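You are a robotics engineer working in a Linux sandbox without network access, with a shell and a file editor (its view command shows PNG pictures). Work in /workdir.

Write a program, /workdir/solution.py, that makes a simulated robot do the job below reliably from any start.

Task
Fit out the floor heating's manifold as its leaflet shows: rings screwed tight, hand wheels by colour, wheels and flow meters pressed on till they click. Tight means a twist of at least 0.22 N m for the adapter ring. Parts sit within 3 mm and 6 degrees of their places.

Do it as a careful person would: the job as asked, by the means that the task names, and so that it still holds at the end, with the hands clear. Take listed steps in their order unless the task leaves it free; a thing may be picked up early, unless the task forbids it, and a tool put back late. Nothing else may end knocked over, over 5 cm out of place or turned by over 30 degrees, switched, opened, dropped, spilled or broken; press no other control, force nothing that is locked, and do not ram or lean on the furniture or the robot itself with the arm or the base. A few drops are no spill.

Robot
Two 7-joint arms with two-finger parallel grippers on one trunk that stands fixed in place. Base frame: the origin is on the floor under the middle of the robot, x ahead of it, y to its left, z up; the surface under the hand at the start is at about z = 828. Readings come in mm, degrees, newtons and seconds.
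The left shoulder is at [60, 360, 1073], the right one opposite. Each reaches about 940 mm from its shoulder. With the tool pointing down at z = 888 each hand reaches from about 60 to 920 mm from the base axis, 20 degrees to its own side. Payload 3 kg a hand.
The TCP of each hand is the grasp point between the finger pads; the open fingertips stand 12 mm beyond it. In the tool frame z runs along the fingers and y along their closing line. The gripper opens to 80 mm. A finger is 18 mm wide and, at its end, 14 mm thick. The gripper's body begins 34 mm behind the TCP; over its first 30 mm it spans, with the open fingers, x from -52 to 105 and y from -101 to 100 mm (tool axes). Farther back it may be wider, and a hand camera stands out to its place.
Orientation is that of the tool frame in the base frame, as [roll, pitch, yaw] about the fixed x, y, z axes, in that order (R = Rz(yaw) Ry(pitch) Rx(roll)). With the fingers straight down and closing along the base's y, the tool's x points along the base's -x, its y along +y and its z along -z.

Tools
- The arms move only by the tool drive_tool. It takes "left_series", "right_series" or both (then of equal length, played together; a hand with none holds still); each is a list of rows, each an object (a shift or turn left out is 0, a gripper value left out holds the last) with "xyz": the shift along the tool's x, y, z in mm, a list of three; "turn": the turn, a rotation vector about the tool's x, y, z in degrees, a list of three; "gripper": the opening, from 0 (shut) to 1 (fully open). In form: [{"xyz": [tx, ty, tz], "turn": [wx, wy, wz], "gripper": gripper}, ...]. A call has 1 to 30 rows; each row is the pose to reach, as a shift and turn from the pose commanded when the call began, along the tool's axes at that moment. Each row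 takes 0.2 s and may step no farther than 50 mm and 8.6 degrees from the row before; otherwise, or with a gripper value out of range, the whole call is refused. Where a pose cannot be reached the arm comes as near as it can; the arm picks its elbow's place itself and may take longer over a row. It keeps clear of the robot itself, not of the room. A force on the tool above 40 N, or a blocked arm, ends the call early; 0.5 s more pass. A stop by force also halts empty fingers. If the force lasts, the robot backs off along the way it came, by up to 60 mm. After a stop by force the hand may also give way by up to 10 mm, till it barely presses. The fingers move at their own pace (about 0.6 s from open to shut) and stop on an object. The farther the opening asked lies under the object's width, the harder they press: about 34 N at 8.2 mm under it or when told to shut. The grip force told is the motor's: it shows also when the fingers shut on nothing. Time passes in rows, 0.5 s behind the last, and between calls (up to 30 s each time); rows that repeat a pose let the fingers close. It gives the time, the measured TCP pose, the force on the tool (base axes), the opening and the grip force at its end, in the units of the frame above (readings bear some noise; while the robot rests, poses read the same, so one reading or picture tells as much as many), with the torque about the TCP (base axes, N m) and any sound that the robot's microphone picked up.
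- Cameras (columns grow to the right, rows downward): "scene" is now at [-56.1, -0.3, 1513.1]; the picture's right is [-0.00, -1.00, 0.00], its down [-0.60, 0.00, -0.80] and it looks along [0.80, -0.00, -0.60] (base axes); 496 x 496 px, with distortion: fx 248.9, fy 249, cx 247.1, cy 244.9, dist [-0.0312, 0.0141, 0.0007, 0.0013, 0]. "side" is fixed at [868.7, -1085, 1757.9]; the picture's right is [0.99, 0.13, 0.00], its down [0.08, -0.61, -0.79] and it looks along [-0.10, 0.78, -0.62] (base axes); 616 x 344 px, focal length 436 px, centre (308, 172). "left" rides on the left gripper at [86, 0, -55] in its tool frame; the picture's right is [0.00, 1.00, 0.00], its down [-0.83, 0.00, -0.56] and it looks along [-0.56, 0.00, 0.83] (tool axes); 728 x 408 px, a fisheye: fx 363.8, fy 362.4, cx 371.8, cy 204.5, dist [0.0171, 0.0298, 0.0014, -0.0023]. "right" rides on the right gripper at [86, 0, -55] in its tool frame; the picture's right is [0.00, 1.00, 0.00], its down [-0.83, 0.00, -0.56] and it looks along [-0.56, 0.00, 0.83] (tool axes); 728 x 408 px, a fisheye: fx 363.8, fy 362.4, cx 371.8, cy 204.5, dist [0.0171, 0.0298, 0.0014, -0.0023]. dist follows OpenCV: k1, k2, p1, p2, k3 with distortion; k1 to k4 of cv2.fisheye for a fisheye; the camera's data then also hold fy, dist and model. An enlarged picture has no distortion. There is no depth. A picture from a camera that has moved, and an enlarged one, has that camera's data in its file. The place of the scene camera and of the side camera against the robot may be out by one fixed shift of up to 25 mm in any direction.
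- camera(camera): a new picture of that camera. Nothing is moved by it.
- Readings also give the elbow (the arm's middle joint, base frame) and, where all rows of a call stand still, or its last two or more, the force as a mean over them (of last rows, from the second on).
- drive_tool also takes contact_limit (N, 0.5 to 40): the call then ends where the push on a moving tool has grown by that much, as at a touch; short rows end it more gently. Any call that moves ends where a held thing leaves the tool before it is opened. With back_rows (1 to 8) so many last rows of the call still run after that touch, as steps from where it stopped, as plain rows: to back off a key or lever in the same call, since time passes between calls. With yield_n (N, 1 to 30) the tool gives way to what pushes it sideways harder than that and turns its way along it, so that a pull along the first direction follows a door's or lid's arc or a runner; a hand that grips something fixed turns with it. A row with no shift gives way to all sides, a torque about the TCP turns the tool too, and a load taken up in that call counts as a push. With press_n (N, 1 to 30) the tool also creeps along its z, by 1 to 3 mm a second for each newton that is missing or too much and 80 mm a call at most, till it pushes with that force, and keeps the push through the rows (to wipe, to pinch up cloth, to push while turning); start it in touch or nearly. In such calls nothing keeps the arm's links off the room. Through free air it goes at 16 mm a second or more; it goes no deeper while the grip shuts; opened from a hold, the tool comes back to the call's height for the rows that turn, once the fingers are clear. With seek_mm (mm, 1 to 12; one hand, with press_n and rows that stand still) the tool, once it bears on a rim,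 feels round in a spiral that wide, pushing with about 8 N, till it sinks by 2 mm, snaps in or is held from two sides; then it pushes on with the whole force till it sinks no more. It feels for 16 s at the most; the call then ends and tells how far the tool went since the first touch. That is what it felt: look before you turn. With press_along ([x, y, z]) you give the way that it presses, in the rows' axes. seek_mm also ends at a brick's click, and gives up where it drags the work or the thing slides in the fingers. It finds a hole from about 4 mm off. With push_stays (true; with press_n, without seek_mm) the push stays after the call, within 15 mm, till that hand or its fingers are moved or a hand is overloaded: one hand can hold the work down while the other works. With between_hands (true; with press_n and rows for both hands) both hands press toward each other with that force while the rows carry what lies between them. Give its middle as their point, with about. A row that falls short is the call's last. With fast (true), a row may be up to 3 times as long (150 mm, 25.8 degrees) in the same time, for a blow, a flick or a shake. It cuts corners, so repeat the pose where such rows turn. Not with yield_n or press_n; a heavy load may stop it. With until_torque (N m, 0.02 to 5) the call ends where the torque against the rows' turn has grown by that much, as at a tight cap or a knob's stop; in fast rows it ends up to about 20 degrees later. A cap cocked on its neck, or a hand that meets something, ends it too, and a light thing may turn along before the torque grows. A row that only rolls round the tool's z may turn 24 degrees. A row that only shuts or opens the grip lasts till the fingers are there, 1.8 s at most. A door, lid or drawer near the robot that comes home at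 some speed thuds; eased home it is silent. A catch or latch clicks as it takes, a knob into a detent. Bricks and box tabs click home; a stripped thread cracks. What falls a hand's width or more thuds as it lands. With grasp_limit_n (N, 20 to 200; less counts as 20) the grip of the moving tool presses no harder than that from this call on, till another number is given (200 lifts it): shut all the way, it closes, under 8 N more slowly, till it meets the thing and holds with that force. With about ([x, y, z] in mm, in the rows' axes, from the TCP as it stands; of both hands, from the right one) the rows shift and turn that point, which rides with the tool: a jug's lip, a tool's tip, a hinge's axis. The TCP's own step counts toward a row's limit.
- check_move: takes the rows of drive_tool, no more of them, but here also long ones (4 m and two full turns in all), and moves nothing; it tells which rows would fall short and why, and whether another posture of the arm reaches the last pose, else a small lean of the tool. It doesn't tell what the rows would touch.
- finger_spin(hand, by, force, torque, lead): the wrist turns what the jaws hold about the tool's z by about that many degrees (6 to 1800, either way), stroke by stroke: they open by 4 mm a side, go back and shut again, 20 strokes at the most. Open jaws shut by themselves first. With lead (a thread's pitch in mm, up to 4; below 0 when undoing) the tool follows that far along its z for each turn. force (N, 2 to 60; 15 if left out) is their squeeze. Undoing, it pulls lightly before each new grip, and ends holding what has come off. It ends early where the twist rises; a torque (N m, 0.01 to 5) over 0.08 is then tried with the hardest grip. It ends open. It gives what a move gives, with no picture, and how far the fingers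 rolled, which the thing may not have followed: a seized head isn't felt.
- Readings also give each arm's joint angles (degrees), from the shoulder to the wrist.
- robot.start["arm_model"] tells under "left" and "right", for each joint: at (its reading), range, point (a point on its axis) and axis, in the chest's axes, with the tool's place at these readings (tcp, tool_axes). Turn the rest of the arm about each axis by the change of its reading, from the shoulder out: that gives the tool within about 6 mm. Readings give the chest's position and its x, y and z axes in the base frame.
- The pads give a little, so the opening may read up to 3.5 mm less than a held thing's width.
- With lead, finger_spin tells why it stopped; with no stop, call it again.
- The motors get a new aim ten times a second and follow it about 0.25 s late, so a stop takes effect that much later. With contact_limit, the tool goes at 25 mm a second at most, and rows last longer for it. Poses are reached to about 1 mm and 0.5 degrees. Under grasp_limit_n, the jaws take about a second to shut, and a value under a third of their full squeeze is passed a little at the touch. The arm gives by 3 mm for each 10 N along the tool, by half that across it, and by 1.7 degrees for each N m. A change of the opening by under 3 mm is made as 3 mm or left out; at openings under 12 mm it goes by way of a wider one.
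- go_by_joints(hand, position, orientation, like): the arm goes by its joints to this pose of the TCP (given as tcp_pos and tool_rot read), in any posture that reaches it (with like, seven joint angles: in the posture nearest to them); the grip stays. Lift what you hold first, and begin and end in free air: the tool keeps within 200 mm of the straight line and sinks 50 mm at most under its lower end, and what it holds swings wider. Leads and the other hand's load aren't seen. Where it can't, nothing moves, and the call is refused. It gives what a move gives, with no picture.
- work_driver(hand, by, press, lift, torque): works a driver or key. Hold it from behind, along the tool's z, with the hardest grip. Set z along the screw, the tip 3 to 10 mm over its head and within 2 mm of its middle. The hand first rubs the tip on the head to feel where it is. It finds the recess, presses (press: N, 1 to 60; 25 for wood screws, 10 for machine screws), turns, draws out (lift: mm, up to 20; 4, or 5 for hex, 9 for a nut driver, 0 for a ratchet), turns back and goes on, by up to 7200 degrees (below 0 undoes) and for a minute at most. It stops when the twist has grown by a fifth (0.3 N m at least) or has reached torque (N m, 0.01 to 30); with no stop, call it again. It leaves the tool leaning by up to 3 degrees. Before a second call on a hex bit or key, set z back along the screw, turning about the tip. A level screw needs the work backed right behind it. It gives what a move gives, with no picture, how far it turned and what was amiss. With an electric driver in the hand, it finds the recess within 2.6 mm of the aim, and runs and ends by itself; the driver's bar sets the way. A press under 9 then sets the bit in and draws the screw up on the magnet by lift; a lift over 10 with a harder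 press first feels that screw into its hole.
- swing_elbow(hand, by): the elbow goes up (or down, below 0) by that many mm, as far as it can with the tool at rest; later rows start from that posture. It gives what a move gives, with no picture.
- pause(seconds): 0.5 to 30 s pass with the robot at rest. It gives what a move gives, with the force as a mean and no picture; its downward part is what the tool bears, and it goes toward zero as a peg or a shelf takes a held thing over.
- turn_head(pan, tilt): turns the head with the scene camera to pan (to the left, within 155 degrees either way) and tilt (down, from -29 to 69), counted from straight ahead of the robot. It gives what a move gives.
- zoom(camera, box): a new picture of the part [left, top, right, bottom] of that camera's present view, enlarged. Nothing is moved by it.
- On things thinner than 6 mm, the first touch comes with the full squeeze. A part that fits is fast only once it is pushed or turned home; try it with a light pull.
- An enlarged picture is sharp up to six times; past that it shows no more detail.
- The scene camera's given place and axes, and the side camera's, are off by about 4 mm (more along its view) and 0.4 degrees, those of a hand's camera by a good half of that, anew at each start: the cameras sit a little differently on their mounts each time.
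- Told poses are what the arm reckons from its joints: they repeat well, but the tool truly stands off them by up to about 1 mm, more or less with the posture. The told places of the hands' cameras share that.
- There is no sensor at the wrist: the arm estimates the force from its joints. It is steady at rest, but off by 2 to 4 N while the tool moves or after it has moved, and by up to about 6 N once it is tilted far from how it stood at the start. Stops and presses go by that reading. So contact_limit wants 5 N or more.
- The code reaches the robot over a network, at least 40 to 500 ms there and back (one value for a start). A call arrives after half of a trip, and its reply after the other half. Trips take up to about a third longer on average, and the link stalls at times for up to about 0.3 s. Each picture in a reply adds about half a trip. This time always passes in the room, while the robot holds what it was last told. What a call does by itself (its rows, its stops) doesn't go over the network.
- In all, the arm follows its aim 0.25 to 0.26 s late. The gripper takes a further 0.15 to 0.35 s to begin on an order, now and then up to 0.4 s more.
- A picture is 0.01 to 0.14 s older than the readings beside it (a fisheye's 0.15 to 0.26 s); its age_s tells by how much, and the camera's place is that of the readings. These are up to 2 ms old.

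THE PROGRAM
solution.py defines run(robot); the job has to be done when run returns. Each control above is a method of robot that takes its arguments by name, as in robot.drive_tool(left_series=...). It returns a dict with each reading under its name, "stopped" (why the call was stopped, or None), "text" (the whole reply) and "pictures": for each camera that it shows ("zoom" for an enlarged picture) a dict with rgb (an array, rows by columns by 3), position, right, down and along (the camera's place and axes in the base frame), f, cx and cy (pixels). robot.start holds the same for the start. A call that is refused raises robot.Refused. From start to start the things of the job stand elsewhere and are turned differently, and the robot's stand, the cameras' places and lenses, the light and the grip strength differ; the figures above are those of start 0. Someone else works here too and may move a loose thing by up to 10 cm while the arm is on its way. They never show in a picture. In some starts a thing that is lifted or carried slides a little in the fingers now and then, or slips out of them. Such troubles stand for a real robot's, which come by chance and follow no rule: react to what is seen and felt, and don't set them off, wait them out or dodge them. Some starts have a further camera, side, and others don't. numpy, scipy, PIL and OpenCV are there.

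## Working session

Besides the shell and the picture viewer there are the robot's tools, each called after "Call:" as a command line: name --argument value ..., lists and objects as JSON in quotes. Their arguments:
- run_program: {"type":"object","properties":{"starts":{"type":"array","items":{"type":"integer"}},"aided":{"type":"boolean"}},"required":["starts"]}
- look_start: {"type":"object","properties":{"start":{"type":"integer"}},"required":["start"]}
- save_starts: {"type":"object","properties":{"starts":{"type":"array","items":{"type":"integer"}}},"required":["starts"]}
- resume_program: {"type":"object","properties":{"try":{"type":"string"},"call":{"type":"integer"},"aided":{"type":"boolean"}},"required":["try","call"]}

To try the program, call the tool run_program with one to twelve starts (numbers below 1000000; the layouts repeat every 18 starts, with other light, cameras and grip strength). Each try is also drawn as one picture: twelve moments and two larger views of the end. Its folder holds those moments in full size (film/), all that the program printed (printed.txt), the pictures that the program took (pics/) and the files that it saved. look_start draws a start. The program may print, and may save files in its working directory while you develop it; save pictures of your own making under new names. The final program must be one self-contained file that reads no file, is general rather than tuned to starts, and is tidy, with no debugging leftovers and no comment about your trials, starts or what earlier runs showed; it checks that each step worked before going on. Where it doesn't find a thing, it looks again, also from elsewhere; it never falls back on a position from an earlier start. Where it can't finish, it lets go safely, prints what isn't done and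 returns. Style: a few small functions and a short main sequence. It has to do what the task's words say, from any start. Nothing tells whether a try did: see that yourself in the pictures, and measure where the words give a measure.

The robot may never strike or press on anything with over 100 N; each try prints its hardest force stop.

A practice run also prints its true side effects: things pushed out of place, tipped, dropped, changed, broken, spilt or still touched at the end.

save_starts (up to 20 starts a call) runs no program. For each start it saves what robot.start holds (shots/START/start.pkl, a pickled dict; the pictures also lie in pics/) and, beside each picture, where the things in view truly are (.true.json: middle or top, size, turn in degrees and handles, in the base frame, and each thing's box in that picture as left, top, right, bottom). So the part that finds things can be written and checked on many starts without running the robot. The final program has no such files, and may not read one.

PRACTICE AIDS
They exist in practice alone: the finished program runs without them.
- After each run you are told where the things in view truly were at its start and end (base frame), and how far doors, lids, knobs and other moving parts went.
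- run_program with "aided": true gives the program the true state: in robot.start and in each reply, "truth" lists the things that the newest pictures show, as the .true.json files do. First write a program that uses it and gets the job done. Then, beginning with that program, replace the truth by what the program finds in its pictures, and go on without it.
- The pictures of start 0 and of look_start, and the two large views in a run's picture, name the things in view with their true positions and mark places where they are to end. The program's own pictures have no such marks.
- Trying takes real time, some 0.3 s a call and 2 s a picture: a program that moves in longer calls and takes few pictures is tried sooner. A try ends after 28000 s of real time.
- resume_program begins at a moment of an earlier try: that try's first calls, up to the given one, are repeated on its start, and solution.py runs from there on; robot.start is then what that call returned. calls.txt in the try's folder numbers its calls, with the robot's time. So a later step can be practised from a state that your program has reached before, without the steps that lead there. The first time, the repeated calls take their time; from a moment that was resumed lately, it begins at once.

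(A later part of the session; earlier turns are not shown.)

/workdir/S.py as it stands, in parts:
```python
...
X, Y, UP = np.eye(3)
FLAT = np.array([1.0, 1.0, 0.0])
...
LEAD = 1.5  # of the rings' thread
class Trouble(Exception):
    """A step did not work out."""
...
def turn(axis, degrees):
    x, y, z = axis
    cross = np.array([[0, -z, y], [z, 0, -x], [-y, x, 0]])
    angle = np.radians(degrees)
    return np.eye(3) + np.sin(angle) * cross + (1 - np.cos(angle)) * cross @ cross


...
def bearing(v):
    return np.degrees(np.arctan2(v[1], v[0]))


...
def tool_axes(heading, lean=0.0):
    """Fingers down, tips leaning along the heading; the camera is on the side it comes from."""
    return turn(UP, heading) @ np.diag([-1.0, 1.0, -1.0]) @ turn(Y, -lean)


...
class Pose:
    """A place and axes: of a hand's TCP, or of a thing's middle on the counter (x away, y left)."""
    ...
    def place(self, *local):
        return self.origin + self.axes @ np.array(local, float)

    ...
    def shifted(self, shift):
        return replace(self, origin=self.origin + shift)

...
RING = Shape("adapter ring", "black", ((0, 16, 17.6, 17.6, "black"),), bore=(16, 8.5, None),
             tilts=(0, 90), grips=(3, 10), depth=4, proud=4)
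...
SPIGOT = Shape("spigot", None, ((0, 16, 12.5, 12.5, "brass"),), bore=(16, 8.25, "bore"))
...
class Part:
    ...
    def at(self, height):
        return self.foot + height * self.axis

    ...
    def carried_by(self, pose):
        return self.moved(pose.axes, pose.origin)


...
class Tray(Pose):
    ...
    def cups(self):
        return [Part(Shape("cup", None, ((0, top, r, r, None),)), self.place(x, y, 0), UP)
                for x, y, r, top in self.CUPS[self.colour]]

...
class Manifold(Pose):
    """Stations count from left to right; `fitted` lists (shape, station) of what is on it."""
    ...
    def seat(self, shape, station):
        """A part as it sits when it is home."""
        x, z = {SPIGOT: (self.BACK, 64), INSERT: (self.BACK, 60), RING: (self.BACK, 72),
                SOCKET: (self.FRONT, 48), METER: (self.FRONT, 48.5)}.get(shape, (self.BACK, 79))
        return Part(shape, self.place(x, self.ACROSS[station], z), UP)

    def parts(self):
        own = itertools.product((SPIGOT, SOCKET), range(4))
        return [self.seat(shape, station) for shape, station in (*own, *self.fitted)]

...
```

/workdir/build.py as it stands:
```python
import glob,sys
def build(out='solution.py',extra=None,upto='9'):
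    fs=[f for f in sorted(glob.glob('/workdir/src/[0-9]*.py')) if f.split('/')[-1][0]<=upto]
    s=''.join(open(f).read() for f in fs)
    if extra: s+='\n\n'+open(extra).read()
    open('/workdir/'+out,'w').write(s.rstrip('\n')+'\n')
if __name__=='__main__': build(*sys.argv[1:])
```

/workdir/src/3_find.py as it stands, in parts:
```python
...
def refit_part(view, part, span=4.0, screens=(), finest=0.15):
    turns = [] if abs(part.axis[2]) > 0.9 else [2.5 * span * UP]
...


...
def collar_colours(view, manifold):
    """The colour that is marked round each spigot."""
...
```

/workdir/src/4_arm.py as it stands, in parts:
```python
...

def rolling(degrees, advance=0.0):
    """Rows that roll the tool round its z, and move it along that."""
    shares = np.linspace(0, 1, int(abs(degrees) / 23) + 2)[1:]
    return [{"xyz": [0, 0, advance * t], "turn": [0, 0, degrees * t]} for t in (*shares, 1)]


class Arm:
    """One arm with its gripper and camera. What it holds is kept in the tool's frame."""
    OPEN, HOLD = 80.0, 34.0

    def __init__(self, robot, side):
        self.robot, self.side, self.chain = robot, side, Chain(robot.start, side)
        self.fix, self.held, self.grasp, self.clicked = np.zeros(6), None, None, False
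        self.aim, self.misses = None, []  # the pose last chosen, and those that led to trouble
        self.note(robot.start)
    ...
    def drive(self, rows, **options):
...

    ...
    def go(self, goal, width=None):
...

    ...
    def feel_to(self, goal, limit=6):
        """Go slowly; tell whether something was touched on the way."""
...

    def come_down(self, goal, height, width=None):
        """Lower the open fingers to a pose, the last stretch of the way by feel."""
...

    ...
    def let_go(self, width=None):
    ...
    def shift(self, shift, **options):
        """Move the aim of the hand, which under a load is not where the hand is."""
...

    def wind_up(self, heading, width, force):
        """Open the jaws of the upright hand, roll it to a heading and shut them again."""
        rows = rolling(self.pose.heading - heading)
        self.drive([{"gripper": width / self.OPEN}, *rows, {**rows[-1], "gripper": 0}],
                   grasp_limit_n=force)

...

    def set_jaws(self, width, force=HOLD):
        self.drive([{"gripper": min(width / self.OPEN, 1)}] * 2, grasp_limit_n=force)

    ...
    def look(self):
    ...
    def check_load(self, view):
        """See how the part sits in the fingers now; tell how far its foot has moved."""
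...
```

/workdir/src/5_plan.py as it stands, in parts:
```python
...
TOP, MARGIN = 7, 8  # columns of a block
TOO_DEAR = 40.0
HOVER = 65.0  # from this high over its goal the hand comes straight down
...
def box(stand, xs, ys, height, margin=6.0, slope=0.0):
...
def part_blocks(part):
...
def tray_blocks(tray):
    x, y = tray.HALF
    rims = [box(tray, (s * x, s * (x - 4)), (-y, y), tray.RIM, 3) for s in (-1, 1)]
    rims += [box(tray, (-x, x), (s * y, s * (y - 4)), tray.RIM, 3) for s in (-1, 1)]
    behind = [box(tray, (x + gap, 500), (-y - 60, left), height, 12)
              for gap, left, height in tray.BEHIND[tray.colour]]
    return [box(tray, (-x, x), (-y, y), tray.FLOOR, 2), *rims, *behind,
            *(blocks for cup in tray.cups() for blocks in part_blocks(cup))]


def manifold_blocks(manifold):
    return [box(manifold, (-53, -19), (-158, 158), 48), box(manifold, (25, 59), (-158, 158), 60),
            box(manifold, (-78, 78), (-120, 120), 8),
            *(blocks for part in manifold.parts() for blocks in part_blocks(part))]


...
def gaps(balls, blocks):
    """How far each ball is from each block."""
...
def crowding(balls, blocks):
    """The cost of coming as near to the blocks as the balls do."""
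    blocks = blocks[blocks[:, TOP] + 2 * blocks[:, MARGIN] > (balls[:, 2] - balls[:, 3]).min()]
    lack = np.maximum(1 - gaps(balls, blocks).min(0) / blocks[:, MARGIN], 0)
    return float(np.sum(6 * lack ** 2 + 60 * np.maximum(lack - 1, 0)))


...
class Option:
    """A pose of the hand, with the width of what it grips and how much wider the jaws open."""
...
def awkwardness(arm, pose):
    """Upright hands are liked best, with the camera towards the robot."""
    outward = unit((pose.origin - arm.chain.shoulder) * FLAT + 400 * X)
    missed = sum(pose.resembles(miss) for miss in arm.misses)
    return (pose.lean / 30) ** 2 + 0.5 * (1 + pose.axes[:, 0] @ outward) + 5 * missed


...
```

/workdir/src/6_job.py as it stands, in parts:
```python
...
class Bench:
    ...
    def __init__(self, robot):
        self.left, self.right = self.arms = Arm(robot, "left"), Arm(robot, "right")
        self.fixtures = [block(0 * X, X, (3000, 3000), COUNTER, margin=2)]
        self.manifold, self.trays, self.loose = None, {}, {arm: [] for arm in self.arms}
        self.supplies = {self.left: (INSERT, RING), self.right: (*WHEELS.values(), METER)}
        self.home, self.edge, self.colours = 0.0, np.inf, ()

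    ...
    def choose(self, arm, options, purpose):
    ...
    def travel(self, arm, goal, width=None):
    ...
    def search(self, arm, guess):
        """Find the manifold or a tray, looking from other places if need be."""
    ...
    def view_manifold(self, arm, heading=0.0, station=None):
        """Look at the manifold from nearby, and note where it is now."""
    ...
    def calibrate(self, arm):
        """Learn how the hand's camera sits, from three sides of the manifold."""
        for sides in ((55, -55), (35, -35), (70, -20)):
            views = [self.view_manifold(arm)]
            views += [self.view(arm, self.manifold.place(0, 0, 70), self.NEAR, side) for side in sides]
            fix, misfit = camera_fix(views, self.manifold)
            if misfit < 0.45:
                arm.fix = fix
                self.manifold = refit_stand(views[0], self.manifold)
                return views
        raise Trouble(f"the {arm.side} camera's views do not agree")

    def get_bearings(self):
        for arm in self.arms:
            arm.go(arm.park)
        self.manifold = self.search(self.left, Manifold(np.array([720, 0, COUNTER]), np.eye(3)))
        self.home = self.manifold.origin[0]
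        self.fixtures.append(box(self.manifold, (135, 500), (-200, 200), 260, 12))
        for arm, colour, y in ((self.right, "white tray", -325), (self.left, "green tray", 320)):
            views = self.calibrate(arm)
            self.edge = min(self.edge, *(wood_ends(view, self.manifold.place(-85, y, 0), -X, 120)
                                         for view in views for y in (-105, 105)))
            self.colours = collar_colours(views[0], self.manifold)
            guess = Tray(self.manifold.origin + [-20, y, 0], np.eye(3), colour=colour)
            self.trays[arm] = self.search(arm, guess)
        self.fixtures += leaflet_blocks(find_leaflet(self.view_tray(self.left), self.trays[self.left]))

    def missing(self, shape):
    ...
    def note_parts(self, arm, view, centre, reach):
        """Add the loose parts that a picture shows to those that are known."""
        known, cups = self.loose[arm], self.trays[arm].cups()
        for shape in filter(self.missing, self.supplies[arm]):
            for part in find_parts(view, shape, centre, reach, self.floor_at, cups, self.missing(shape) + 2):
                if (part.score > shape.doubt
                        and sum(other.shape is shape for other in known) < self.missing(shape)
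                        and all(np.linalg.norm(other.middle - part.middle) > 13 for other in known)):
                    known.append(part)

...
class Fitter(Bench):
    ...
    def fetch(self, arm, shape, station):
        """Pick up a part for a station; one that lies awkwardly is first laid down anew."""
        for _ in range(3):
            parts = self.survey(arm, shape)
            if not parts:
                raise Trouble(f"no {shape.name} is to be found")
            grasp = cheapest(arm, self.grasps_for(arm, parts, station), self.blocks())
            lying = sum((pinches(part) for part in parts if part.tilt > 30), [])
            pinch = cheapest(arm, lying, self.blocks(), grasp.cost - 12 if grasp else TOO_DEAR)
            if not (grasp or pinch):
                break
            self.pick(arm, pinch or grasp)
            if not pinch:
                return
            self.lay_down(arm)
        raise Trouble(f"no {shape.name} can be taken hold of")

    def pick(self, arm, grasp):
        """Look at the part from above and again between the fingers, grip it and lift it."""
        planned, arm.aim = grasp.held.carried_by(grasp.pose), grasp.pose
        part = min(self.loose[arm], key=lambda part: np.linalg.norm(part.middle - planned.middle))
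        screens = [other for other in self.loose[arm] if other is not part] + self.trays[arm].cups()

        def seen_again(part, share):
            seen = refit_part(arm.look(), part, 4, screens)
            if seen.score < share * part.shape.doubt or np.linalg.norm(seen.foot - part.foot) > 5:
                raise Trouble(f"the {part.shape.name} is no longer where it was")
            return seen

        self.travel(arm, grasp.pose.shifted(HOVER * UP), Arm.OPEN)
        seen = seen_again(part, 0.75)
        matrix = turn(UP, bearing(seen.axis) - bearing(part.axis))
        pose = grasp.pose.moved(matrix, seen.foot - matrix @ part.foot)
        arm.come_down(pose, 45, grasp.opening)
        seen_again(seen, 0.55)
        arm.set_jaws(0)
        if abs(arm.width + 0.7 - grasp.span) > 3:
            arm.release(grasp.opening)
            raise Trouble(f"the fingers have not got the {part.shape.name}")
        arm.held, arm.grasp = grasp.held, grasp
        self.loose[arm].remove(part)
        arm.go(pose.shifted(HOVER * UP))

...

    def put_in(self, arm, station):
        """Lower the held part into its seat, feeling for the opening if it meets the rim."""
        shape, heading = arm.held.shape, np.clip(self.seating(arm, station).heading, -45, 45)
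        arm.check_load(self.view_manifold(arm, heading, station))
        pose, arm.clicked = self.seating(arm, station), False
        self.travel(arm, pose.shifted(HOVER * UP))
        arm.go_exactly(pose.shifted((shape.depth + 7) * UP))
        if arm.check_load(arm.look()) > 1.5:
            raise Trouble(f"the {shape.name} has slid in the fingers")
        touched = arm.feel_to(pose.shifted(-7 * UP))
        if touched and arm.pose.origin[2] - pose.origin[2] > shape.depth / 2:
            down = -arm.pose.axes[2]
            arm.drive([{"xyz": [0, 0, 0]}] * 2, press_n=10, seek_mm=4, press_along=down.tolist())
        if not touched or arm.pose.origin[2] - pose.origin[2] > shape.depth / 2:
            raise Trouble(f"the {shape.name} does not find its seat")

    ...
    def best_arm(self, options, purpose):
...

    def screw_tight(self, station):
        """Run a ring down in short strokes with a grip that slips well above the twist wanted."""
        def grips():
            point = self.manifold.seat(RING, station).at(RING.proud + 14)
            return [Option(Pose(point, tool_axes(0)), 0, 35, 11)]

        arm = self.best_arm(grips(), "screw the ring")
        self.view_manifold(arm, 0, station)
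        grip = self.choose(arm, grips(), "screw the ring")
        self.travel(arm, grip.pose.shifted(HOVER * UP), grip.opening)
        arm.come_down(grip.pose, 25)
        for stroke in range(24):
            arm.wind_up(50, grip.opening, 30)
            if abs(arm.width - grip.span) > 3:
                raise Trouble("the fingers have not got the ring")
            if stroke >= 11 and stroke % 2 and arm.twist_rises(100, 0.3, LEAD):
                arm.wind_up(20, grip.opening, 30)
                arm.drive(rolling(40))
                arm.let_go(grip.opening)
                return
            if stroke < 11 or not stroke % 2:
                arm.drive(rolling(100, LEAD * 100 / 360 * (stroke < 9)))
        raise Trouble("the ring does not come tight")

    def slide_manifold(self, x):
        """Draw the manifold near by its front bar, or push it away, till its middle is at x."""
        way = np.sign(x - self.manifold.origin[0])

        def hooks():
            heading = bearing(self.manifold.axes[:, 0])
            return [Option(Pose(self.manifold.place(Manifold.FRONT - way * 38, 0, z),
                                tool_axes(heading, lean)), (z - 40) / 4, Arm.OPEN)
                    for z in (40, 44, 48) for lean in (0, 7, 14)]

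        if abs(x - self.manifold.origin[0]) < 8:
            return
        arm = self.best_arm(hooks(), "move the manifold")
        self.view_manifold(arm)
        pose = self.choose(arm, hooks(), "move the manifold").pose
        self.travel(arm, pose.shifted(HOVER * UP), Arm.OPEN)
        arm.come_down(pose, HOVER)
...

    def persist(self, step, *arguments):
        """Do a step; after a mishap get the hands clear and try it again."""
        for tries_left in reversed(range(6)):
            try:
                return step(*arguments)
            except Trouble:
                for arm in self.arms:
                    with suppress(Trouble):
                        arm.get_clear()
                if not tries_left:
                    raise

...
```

```bash
cd /workdir && python3 - <<'EOF'
def sub(path, old, new):
    s=open(path).read(); assert s.count(old)==1, (path, old, s.count(old)); open(path,'w').write(s.replace(old,new))
def cut(path, a, b, new):
    s=open(path).read(); i=s.index(a); j=s.index(b,i) if b else len(s); open(path,'w').write(s[:i]+new+s[j:])
A,P,J,F='src/4_arm.py','src/5_plan.py','src/6_job.py','src/3_find.py'
cut(A,'def rolling(','class Arm:','')
cut(A,'    def wind_up(','    def set_jaws(','''    def circling(self, degrees, step, sink=0.0):
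        """Rows that turn the hand clockwise about the upright through its TCP, and lower it."""
        down, shares = -self.pose.axes[2], np.linspace(0, 1, int(abs(degrees) / step) + 2)[1:]
        return [{"xyz": (t * sink * down).tolist(), "turn": (t * degrees * down).tolist()}
                for t in (*shares, 1)]

    def regrip(self, heading, width, force):
        """Open the jaws, turn the hand to a heading and shut them again."""
        rows = self.circling(self.pose.heading - heading, 23)
        self.drive([{"gripper": width / self.OPEN}, *rows, {**rows[-1], "gripper": 0}],
                   grasp_limit_n=force, fast=True)

''')
sub(P,'''    behind = [box(tray, (x + gap, 500), (-y - 60, left), height, 12)
              for gap, left, height in tray.BEHIND[tray.colour]]
    return [box(tray, (-x, x), (-y, y), tray.FLOOR, 2), *rims, *behind,
            *(blocks for cup in tray.cups() for blocks in part_blocks(cup))]
''','''    return [box(tray, (-x, x), (-y, y), tray.FLOOR, 2), *rims,
            *(blocks for cup in tray.cups() for blocks in part_blocks(cup))]


def blocks_behind(tray):
    x, y = tray.HALF
    return [box(tray, (x + gap, 500), (-y - 60, left), height, 12)
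            for gap, left, height in tray.BEHIND[tray.colour]]
''')
sub(P,'6 * lack ** 2 + 60 * np.maximum(lack - 1, 0)','6 * lack ** 2 + 4 * lack ** 4 + 30 * np.maximum(lack - 1, 0)')
sub(P,'TOO_DEAR = 40.0','TOO_DEAR = 50.0')
sub(P,'+ 5 * missed','+ 8 * missed')
cut(J,'        self.home = self.manifold.origin[0]\n','        self.fixtures.append','')
sub(J,'self.home, self.edge, self.colours = 0.0, np.inf, ()','self.colours = ()')
cut(J,'            views = self.calibrate(arm)','            guess = Tray','''            self.colours = collar_colours(self.calibrate(arm), self.manifold)
''')
sub(J,'''                return views
''','''                return views[0]
''')
sub(J,'''            self.trays[arm] = self.search(arm, guess)
''','''            self.trays[arm] = self.search(arm, guess)
            self.fixtures += blocks_behind(self.trays[arm])
''')
sub(J,'''        known, cups = self.loose[arm], self.trays[arm].cups()
''','''        known, cups = self.loose[arm], self.trays[arm].cups()
        taken = np.array(self.fixtures + manifold_blocks(self.manifold))
''')
sub(J,'''                if (part.score > shape.doubt
''','''                if (part.score > shape.doubt
                        and gaps(np.array([[*part.middle, 4]]), taken).min() > 0
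''')
sub(J,'grasp.cost - 12 if','grasp.cost - 10 if')
cut(J,'''        """Look at the part from above and again''','        matrix = turn(UP, bearing(seen.axis)','''        """Look at the part once more from above, grip it and lift it."""
        planned, arm.aim = grasp.held.carried_by(grasp.pose), grasp.pose
        part = min(self.loose[arm], key=lambda part: np.linalg.norm(part.middle - planned.middle))
        screens = [other for other in self.loose[arm] if other is not part] + self.trays[arm].cups()
        self.travel(arm, grasp.pose.shifted(HOVER * UP), Arm.OPEN)
        seen = refit_part(arm.look(), part, 4, screens)
        if seen.score < 0.8 * part.shape.doubt or np.linalg.norm(seen.foot - part.foot) > 5:
            raise Trouble(f"the {part.shape.name} is no longer where it was")
''')
sub(J,'''        seen_again(seen, 0.55)
''','')
sub(J,'''        if arm.check_load(arm.look()) > 1.5:
            raise Trouble(f"the {shape.name} has slid in the fingers")
''','''        self.check_aim(arm, station)
''')
sub(J,'''    def put_in(self, arm, station):
''','''    def check_aim(self, arm, station):
        """A last look that the part has not slid; and, if no click will tell, at the spigot."""
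        view, shape = arm.look(), arm.held.shape
        if arm.check_load(view) > 2.2:
            raise Trouble(f"the {shape.name} has slid in the fingers")
        screens = [arm.held.carried_by(arm.pose), *self.manifold.parts()[8:]]
        spigot = self.manifold.seat(SPIGOT, station)
        if not shape.clicks and refit_part(view, spigot, 2.5, screens).score < 1:
            raise Trouble(f"there is no spigot under the {shape.name}")

    def put_in(self, arm, station):
''')
cut(J,'    def screw_tight(','    def persist(','''    def screw_tight(self, station):
        """Run a ring down in strokes, with a grip that slips at well over the twist wanted."""
        def grips():
            point = self.manifold.seat(RING, station).at(RING.proud + 14.5)
            return [Option(Pose(point, tool_axes(heading, lean)), lean / 10, 35, 11)
                    for heading in (-20, 0, 20) for lean in (0, 5, 10, 15, 20)]

        def sweeps(arm, pose):
            return [replace(pose, axes=turn(UP, angle) @ pose.axes) for angle in (-45, 45)]

        arm, _ = self.best_arm(grips(), "screw the ring", sweeps)
        self.view_manifold(arm, 0, station)
        arm, grip = self.best_arm(grips(), "screw the ring", sweeps, [arm])
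        self.travel(arm, grip.pose.shifted(HOVER * UP), grip.opening)
        arm.come_down(grip.pose, 25)
        tight = False
        for stroke in range(24):
            arm.regrip(grip.pose.heading + 45, grip.opening, 30)
            if abs(arm.width - grip.span) > 3:
                raise Trouble("the fingers have not got the ring")
            if stroke >= 13 and not tight:
                tight = arm.drive(arm.circling(42, 6), until_torque=0.3)["stopped"]
                continue
            arm.drive(arm.circling(90, 23, LEAD / 4 * (stroke < 10)), fast=True)
            if tight:
                return arm.let_go(grip.opening)
        raise Trouble("the ring does not come tight")

    def bring_near(self):
        """If the back row is hard to reach, draw the manifold a little nearer by its front bar."""
        def hooks():
            heading = bearing(self.manifold.axes[:, 0])
            return [Option(Pose(self.manifold.place(Manifold.FRONT + 38, 0, z),
                                tool_axes(heading, lean)), (z - 40) / 4, Arm.OPEN)
                    for z in (40, 44, 48) for lean in (0, 7, 14)]

        if all(np.linalg.norm((spigot.foot - arm.chain.shoulder) * FLAT) < 890
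               for spigot in self.manifold.parts()[:4] for arm in self.arms):
            return
        arm, _ = self.best_arm(hooks(), "draw the manifold near")
        self.view_manifold(arm)
        pose = self.choose(arm, hooks(), "draw the manifold near").pose
        self.travel(arm, pose.shifted(HOVER * UP), Arm.OPEN)
        arm.come_down(pose, HOVER)
        back = -self.manifold.axes[:, 0]
        arm.feel_to(pose.shifted(58 * back), 30)
        arm.shift(-12 * back)
        self.manifold = self.manifold.shifted(42 * back)
        arm.go(arm.pose.shifted(HOVER * UP))
        self.view_manifold(arm)

''')
EOF
grep -n "def best_arm" -A 12 src/6_job.py
```

```text
265:    def best_arm(self, options, purpose):
266-        def cost(arm):
267-            option = cheapest(arm, options, self.blocks())
268-            if option is None:
269-                return np.inf
270-            return option.cost + np.linalg.norm(option.pose.origin - arm.chain.shoulder) / 20
271-
272-        arm = min(self.arms, key=cost)
273-        self.choose(arm, options, purpose)
274-        return arm
275-
276-    def screw_tight(self, station):
277-        """Run a ring down in strokes, with a grip that slips at well over the twist wanted."""
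```

```bash
cd /workdir && wc -l src/*.py log.py build.py && cat src/6_job.py
```

```text
  253 src/1_base.py
  249 src/2_vision.py
  119 src/3_find.py
  222 src/4_arm.py
  256 src/5_plan.py
  368 src/6_job.py
   94 log.py
    7 build.py
 1568 total


# --------------------------------------------------------------------------------- the room

class Bench:
    """What is known of the things on the counter, and how the hands get about among them."""
    NEAR, FAR = 135.0, 225.0  # distances from which the manifold and a tray are looked at

    def __init__(self, robot):
        self.left, self.right = self.arms = Arm(robot, "left"), Arm(robot, "right")
        self.fixtures = [block(0 * X, X, (3000, 3000), COUNTER, margin=2)]
        self.manifold, self.trays, self.loose = None, {}, {arm: [] for arm in self.arms}
        self.supplies = {self.left: (INSERT, RING), self.right: (*WHEELS.values(), METER)}
        self.colours = ()

    def blocks(self):
        blocks = self.fixtures + (manifold_blocks(self.manifold) if self.manifold else [])
        blocks += sum(map(tray_blocks, self.trays.values()), [])
        return np.array(blocks + sum(map(part_blocks, sum(self.loose.values(), [])), []))

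    def floor_at(self, point):
        return COUNTER + Tray.FLOOR * any(tray.holds(point) for tray in self.trays.values())

    def choose(self, arm, options, purpose):
        option = cheapest(arm, options, self.blocks())
        if option is None:
            raise Trouble(f"the {arm.side} hand finds no room to {purpose}")
        arm.aim = option.pose
        return option

    def park(self, arm):
        if np.linalg.norm(arm.pose.origin - arm.park.origin) > 10:
            arm.follow(free_way(arm, arm.park, self.blocks()))

    def travel(self, arm, goal, width=None):
        self.park(self.right if arm is self.left else self.left)
        arm.follow(free_way(arm, goal, self.blocks()), width)

    def view(self, arm, point, distance, heading=0.0):
        pose = self.choose(arm, viewpoints(point, distance, heading), "look").pose
        self.travel(arm, pose, None if arm.held else Arm.OPEN)
        return arm.look()

    def search(self, arm, guess):
        """Find the manifold or a tray, looking from other places if need be."""
        for shift in (0 * X, 130 * Y, -130 * Y, -110 * X, 110 * X):
            view = self.view(arm, guess.origin + shift + 20 * UP, self.FAR)
            stand = find_stand(view, guess.shifted(shift), (150, 150))
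            if stand.score > 1.1:
                return stand
        raise Trouble(f"the {getattr(guess, 'colour', 'manifold')} is nowhere to be seen")

    def view_manifold(self, arm, heading=0.0, station=None):
        """Look at the manifold from nearby, and note where it is now."""
        across = 0 if station is None else 0.6 * Manifold.ACROSS[station]
        for again in (0, 1, 2):
            view = self.view(arm, self.manifold.place(0, across, 70), self.NEAR + 20 * again, heading)
            seen = refit_stand(view, self.manifold, 8)
            if seen.score > 1.0:
                self.manifold = refit_stand(view, seen, 2)
                return view
            self.manifold = self.search(arm, self.manifold)
        raise Trouble("the manifold cannot be made out")

    def view_tray(self, arm):
        for _ in range(3):
            view = self.view(arm, self.trays[arm].origin, self.FAR)
            seen = refit_stand(view, self.trays[arm], 9)
            if seen.score > 1.1:
                self.trays[arm] = seen
                return view
            self.trays[arm] = self.search(arm, self.trays[arm])
        raise Trouble(f"the {self.trays[arm].colour} cannot be made out")

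    def calibrate(self, arm):
        """Learn how the hand's camera sits, from three sides of the manifold."""
        for sides in ((55, -55), (35, -35), (70, -20)):
            views = [self.view_manifold(arm)]
            views += [self.view(arm, self.manifold.place(0, 0, 70), self.NEAR, side) for side in sides]
            fix, misfit = camera_fix(views, self.manifold)
            if misfit < 0.45:
                arm.fix = fix
                self.manifold = refit_stand(views[0], self.manifold)
                return views[0]
        raise Trouble(f"the {arm.side} camera's views do not agree")

    def get_bearings(self):
        for arm in self.arms:
            arm.go(arm.park)
        self.manifold = self.search(self.left, Manifold(np.array([720, 0, COUNTER]), np.eye(3)))
        self.fixtures.append(box(self.manifold, (135, 500), (-200, 200), 260, 12))
        for arm, colour, y in ((self.right, "white tray", -325), (self.left, "green tray", 320)):
            self.colours = collar_colours(self.calibrate(arm), self.manifold)
            guess = Tray(self.manifold.origin + [-20, y, 0], np.eye(3), colour=colour)
            self.trays[arm] = self.search(arm, guess)
            self.fixtures += blocks_behind(self.trays[arm])
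        self.fixtures += leaflet_blocks(find_leaflet(self.view_tray(self.left), self.trays[self.left]))

    def missing(self, shape):
        wanted = 1 if shape in WHEELS.values() else 4
        return wanted - sum(fitted is shape for fitted, _ in self.manifold.fitted)

    def note_parts(self, arm, view, centre, reach):
        """Add the loose parts that a picture shows to those that are known."""
        known, cups = self.loose[arm], self.trays[arm].cups()
        taken = np.array(self.fixtures + manifold_blocks(self.manifold))
        for shape in filter(self.missing, self.supplies[arm]):
            for part in find_parts(view, shape, centre, reach, self.floor_at, cups, self.missing(shape) + 2):
                if (part.score > shape.doubt
                        and gaps(np.array([[*part.middle, 4]]), taken).min() > 0
                        and sum(other.shape is shape for other in known) < self.missing(shape)
                        and all(np.linalg.norm(other.middle - part.middle) > 13 for other in known)):
                    known.append(part)

    def survey(self, arm, shape):
        """The loose parts of a shape: in their tray, or else anywhere about it."""
        view = self.view_tray(arm)
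        self.loose[arm] = []
        self.note_parts(arm, view, self.trays[arm].origin, (112, 140))
        inward = -np.sign(arm.chain.shoulder[1]) * Y
        for shift, heading in ((-50 * X, 25), (170 * inward, 0), (-130 * inward, 0), (80 * X, -25),
                               (330 * inward - 50 * X, 0), (0 * X, None)):
            found = [part for part in self.loose[arm] if part.shape is shape]
            if found or heading is None:
                return found
            centre = self.trays[arm].origin + shift
            self.note_parts(arm, self.view(arm, centre, self.FAR, heading), centre, (130, 170))


# --------------------------------------------------------------------------------- the work

class Fitter(Bench):
    """Takes the parts from their trays and puts them on the manifold."""

    def grasps_for(self, arm, parts, station):
        """Grasps with which a part can also be brought to its seat, the cost of that included."""
        blocks, seatings, grasps = self.blocks(), {}, []
        for grasp in sum(map(slanted_grasps, parts), []):
            key = tuple(np.round([*grasp.held.axis * 20, *grasp.held.foot / 4]))
            if key not in seatings:
                seat = self.manifold.seat(grasp.held.shape, station)
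                seatings[key] = cheapest(arm, placements(grasp, seat), blocks)
            if seatings[key]:
                grasps.append(replace(grasp, cost=grasp.cost + seatings[key].cost))
        return grasps

    def fetch(self, arm, shape, station):
        """Pick up a part for a station; one that lies awkwardly is first laid down anew."""
        for _ in range(3):
            parts = self.survey(arm, shape)
            if not parts:
                raise Trouble(f"no {shape.name} is to be found")
            grasp = cheapest(arm, self.grasps_for(arm, parts, station), self.blocks())
            lying = sum((pinches(part) for part in parts if part.tilt > 30), [])
            pinch = cheapest(arm, lying, self.blocks(), grasp.cost - 10 if grasp else TOO_DEAR)
            if not (grasp or pinch):
                break
            self.pick(arm, pinch or grasp)
            if not pinch:
                return
            self.lay_down(arm)
        raise Trouble(f"no {shape.name} can be taken hold of")

    def pick(self, arm, grasp):
        """Look at the part once more from above, grip it and lift it."""
        planned, arm.aim = grasp.held.carried_by(grasp.pose), grasp.pose
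        part = min(self.loose[arm], key=lambda part: np.linalg.norm(part.middle - planned.middle))
        screens = [other for other in self.loose[arm] if other is not part] + self.trays[arm].cups()
        self.travel(arm, grasp.pose.shifted(HOVER * UP), Arm.OPEN)
        seen = refit_part(arm.look(), part, 4, screens)
        if seen.score < 0.8 * part.shape.doubt or np.linalg.norm(seen.foot - part.foot) > 5:
            raise Trouble(f"the {part.shape.name} is no longer where it was")
        matrix = turn(UP, bearing(seen.axis) - bearing(part.axis))
        pose = grasp.pose.moved(matrix, seen.foot - matrix @ part.foot)
        arm.come_down(pose, 45, grasp.opening)
        arm.set_jaws(0)
        if abs(arm.width + 0.7 - grasp.span) > 3:
            arm.release(grasp.opening)
            raise Trouble(f"the fingers have not got the {part.shape.name}")
        arm.held, arm.grasp = grasp.held, grasp
        self.loose[arm].remove(part)
        arm.go(pose.shifted(HOVER * UP))

    def spots(self, arm):
        """Ways in which the held part could rest in its tray, those with most room first."""
        shape, tray, spots = arm.held.shape, self.trays[arm], []
        blocks = self.blocks()
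        blocks = blocks[blocks[:, TOP] > COUNTER + Tray.FLOOR + 2]
        tilt = 0 if arm.held.axis[2] < -0.55 else shape.tilts[1]
        for x, y, turned in grid((-50, 50, 5), (-90, 90, 7), (-30, 30, 3) if tilt else (0, 0, 1)):
            point = tray.place(x, y, Tray.FLOOR)
            axis = turn(UP, bearing(arm.chain.shoulder - point) + turned) @ turn(Y, tilt) @ UP
            part = Part(shape, point - shape.height / 2 * axis * FLAT + shape.sag(tilt) * UP, axis)
            spots.append(replace(part, score=gaps(part_balls(part), blocks).min()))
        return sorted(spots, key=lambda part: -part.score)[:20]

    def lay_down(self, arm):
        """Put the held part into its tray where it is easy to take again."""
        arm.check_load(self.view(arm, self.trays[arm].origin, self.NEAR + 30))
        blocks, options = self.blocks(), []
        for spot in self.spots(arm):
            later = cheapest(arm, slanted_grasps(spot), blocks)
            dear = later.cost if later else TOO_DEAR / 2
            options += [replace(option, cost=dear) for option in placements(arm.grasp, spot)]
        pose = self.choose(arm, options, f"lay the {arm.held.shape.name} down").pose
        self.travel(arm, pose.shifted(HOVER * UP))
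        arm.go(pose.shifted(15 * UP))
        arm.feel_to(pose.shifted(-2 * UP), 5)
        arm.let_go()

    def seating(self, arm, station):
        """The pose of the hand at which the held part rests on its seat."""
        seat = self.manifold.seat(arm.held.shape, station)
        rest = replace(seat, foot=seat.at(seat.shape.proud))
        return self.choose(arm, placements(arm.grasp, rest), f"fit the {seat.shape.name}").pose

    def check_aim(self, arm, station):
        """A last look that the part has not slid; and, if no click will tell, at the spigot."""
        view, shape = arm.look(), arm.held.shape
        if arm.check_load(view) > 2.2:
            raise Trouble(f"the {shape.name} has slid in the fingers")
        screens = [arm.held.carried_by(arm.pose), *self.manifold.parts()[8:]]
        spigot = self.manifold.seat(SPIGOT, station)
        if not shape.clicks and refit_part(view, spigot, 2.5, screens).score < 1:
            raise Trouble(f"there is no spigot under the {shape.name}")

    def put_in(self, arm, station):
        """Lower the held part into its seat, feeling for the opening if it meets the rim."""
        shape, heading = arm.held.shape, np.clip(self.seating(arm, station).heading, -45, 45)
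        arm.check_load(self.view_manifold(arm, heading, station))
        pose, arm.clicked = self.seating(arm, station), False
        self.travel(arm, pose.shifted(HOVER * UP))
        arm.go_exactly(pose.shifted((shape.depth + 7) * UP))
        self.check_aim(arm, station)
        touched = arm.feel_to(pose.shifted(-7 * UP))
        if touched and arm.pose.origin[2] - pose.origin[2] > shape.depth / 2:
            down = -arm.pose.axes[2]
            arm.drive([{"xyz": [0, 0, 0]}] * 2, press_n=10, seek_mm=4, press_along=down.tolist())
        if not touched or arm.pose.origin[2] - pose.origin[2] > shape.depth / 2:
            raise Trouble(f"the {shape.name} does not find its seat")

    def confirm(self, arm, shape, station):
        """See that a part is on its seat, and note it as fitted."""
        others, before = self.manifold.parts(), self.manifold.fitted
        self.manifold.fitted += ((shape, station),)
        view = self.view_manifold(arm, 0, station)
        seat = self.manifold.seat(shape, station)
        seat = replace(seat, foot=seat.at(0 if shape.clicks else shape.proud))
        screens = [part for part in others if np.linalg.norm((part.foot - seat.foot) * FLAT) > 20]
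        seen = fit_part(view, seat, [3 * X, 3 * Y], screens=screens)
        if seen.score < 0.7 * shape.doubt or np.linalg.norm(seen.foot - seat.foot) > 3:
            self.manifold.fitted = before
            raise Trouble(f"the {shape.name} is not seen in its place")

    def fit(self, shape, station):
        arm = self.left if shape in self.supplies[self.left] else self.right
        if not arm.held:
            self.fetch(arm, shape, station)
        self.put_in(arm, station)
        if shape.clicks:
            arm.press_home()
        arm.let_go()
        self.confirm(arm, shape, station)

    def best_arm(self, options, purpose):
        def cost(arm):
            option = cheapest(arm, options, self.blocks())
            if option is None:
                return np.inf
            return option.cost + np.linalg.norm(option.pose.origin - arm.chain.shoulder) / 20

        arm = min(self.arms, key=cost)
        self.choose(arm, options, purpose)
        return arm

    def screw_tight(self, station):
        """Run a ring down in strokes, with a grip that slips at well over the twist wanted."""
        def grips():
            point = self.manifold.seat(RING, station).at(RING.proud + 14.5)
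            return [Option(Pose(point, tool_axes(heading, lean)), lean / 10, 35, 11)
                    for heading in (-20, 0, 20) for lean in (0, 5, 10, 15, 20)]

        def sweeps(arm, pose):
            return [replace(pose, axes=turn(UP, angle) @ pose.axes) for angle in (-45, 45)]

        arm, _ = self.best_arm(grips(), "screw the ring", sweeps)
        self.view_manifold(arm, 0, station)
        arm, grip = self.best_arm(grips(), "screw the ring", sweeps, [arm])
        self.travel(arm, grip.pose.shifted(HOVER * UP), grip.opening)
        arm.come_down(grip.pose, 25)
        tight = False
        for stroke in range(24):
            arm.regrip(grip.pose.heading + 45, grip.opening, 30)
            if abs(arm.width - grip.span) > 3:
                raise Trouble("the fingers have not got the ring")
            if stroke >= 13 and not tight:
                tight = arm.drive(arm.circling(42, 6), until_torque=0.3)["stopped"]
                continue
            arm.drive(arm.circling(90, 23, LEAD / 4 * (stroke < 10)), fast=True)
            if tight:
                return arm.let_go(grip.opening)
        raise Trouble("the ring does not come tight")

    def bring_near(self):
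        """If the back row is hard to reach, draw the manifold a little nearer by its front bar."""
        def hooks():
            heading = bearing(self.manifold.axes[:, 0])
            return [Option(Pose(self.manifold.place(Manifold.FRONT + 38, 0, z),
                                tool_axes(heading, lean)), (z - 40) / 4, Arm.OPEN)
                    for z in (40, 44, 48) for lean in (0, 7, 14)]

        if all(np.linalg.norm((spigot.foot - arm.chain.shoulder) * FLAT) < 890
               for spigot in self.manifold.parts()[:4] for arm in self.arms):
            return
        arm, _ = self.best_arm(hooks(), "draw the manifold near")
        self.view_manifold(arm)
        pose = self.choose(arm, hooks(), "draw the manifold near").pose
        self.travel(arm, pose.shifted(HOVER * UP), Arm.OPEN)
        arm.come_down(pose, HOVER)
        back = -self.manifold.axes[:, 0]
        arm.feel_to(pose.shifted(58 * back), 30)
        arm.shift(-12 * back)
        self.manifold = self.manifold.shifted(42 * back)
        arm.go(arm.pose.shifted(HOVER * UP))
        self.view_manifold(arm)

    def persist(self, step, *arguments):
        """Do a step; after a mishap get the hands clear and try it again."""
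        for tries_left in reversed(range(6)):
            try:
                return step(*arguments)
            except Trouble:
                for arm in self.arms:
                    with suppress(Trouble):
                        arm.get_clear()
                if not tries_left:
                    raise

    def give_up(self, trouble):
        """Tell what is not done, and leave the bench in order."""
        print(f"Stopped, because {trouble}.")
        for arm in self.arms:
            with suppress(Trouble):
                if arm.held:
                    self.persist(self.lay_down, arm)
        with suppress(Trouble):
            self.put_back()


def run(robot):
    job = Fitter(robot)
    try:
        job.persist(job.get_bearings)
        job.persist(job.bring_near)
        for shape, station in itertools.product((INSERT, RING), (3, 2, 1, 0)):
            job.persist(job.fit, shape, station)
        for station in range(4):
            job.persist(job.screw_tight, station)
        for station, colour in enumerate(job.colours):
            job.persist(job.fit, WHEELS[colour], station)
        job.persist(job.put_back)
        for station in range(4):
            job.persist(job.fit, METER, station)
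    except Trouble as trouble:
        job.give_up(trouble)
    for arm in job.arms:
        with suppress(Trouble):
            job.park(arm)
```

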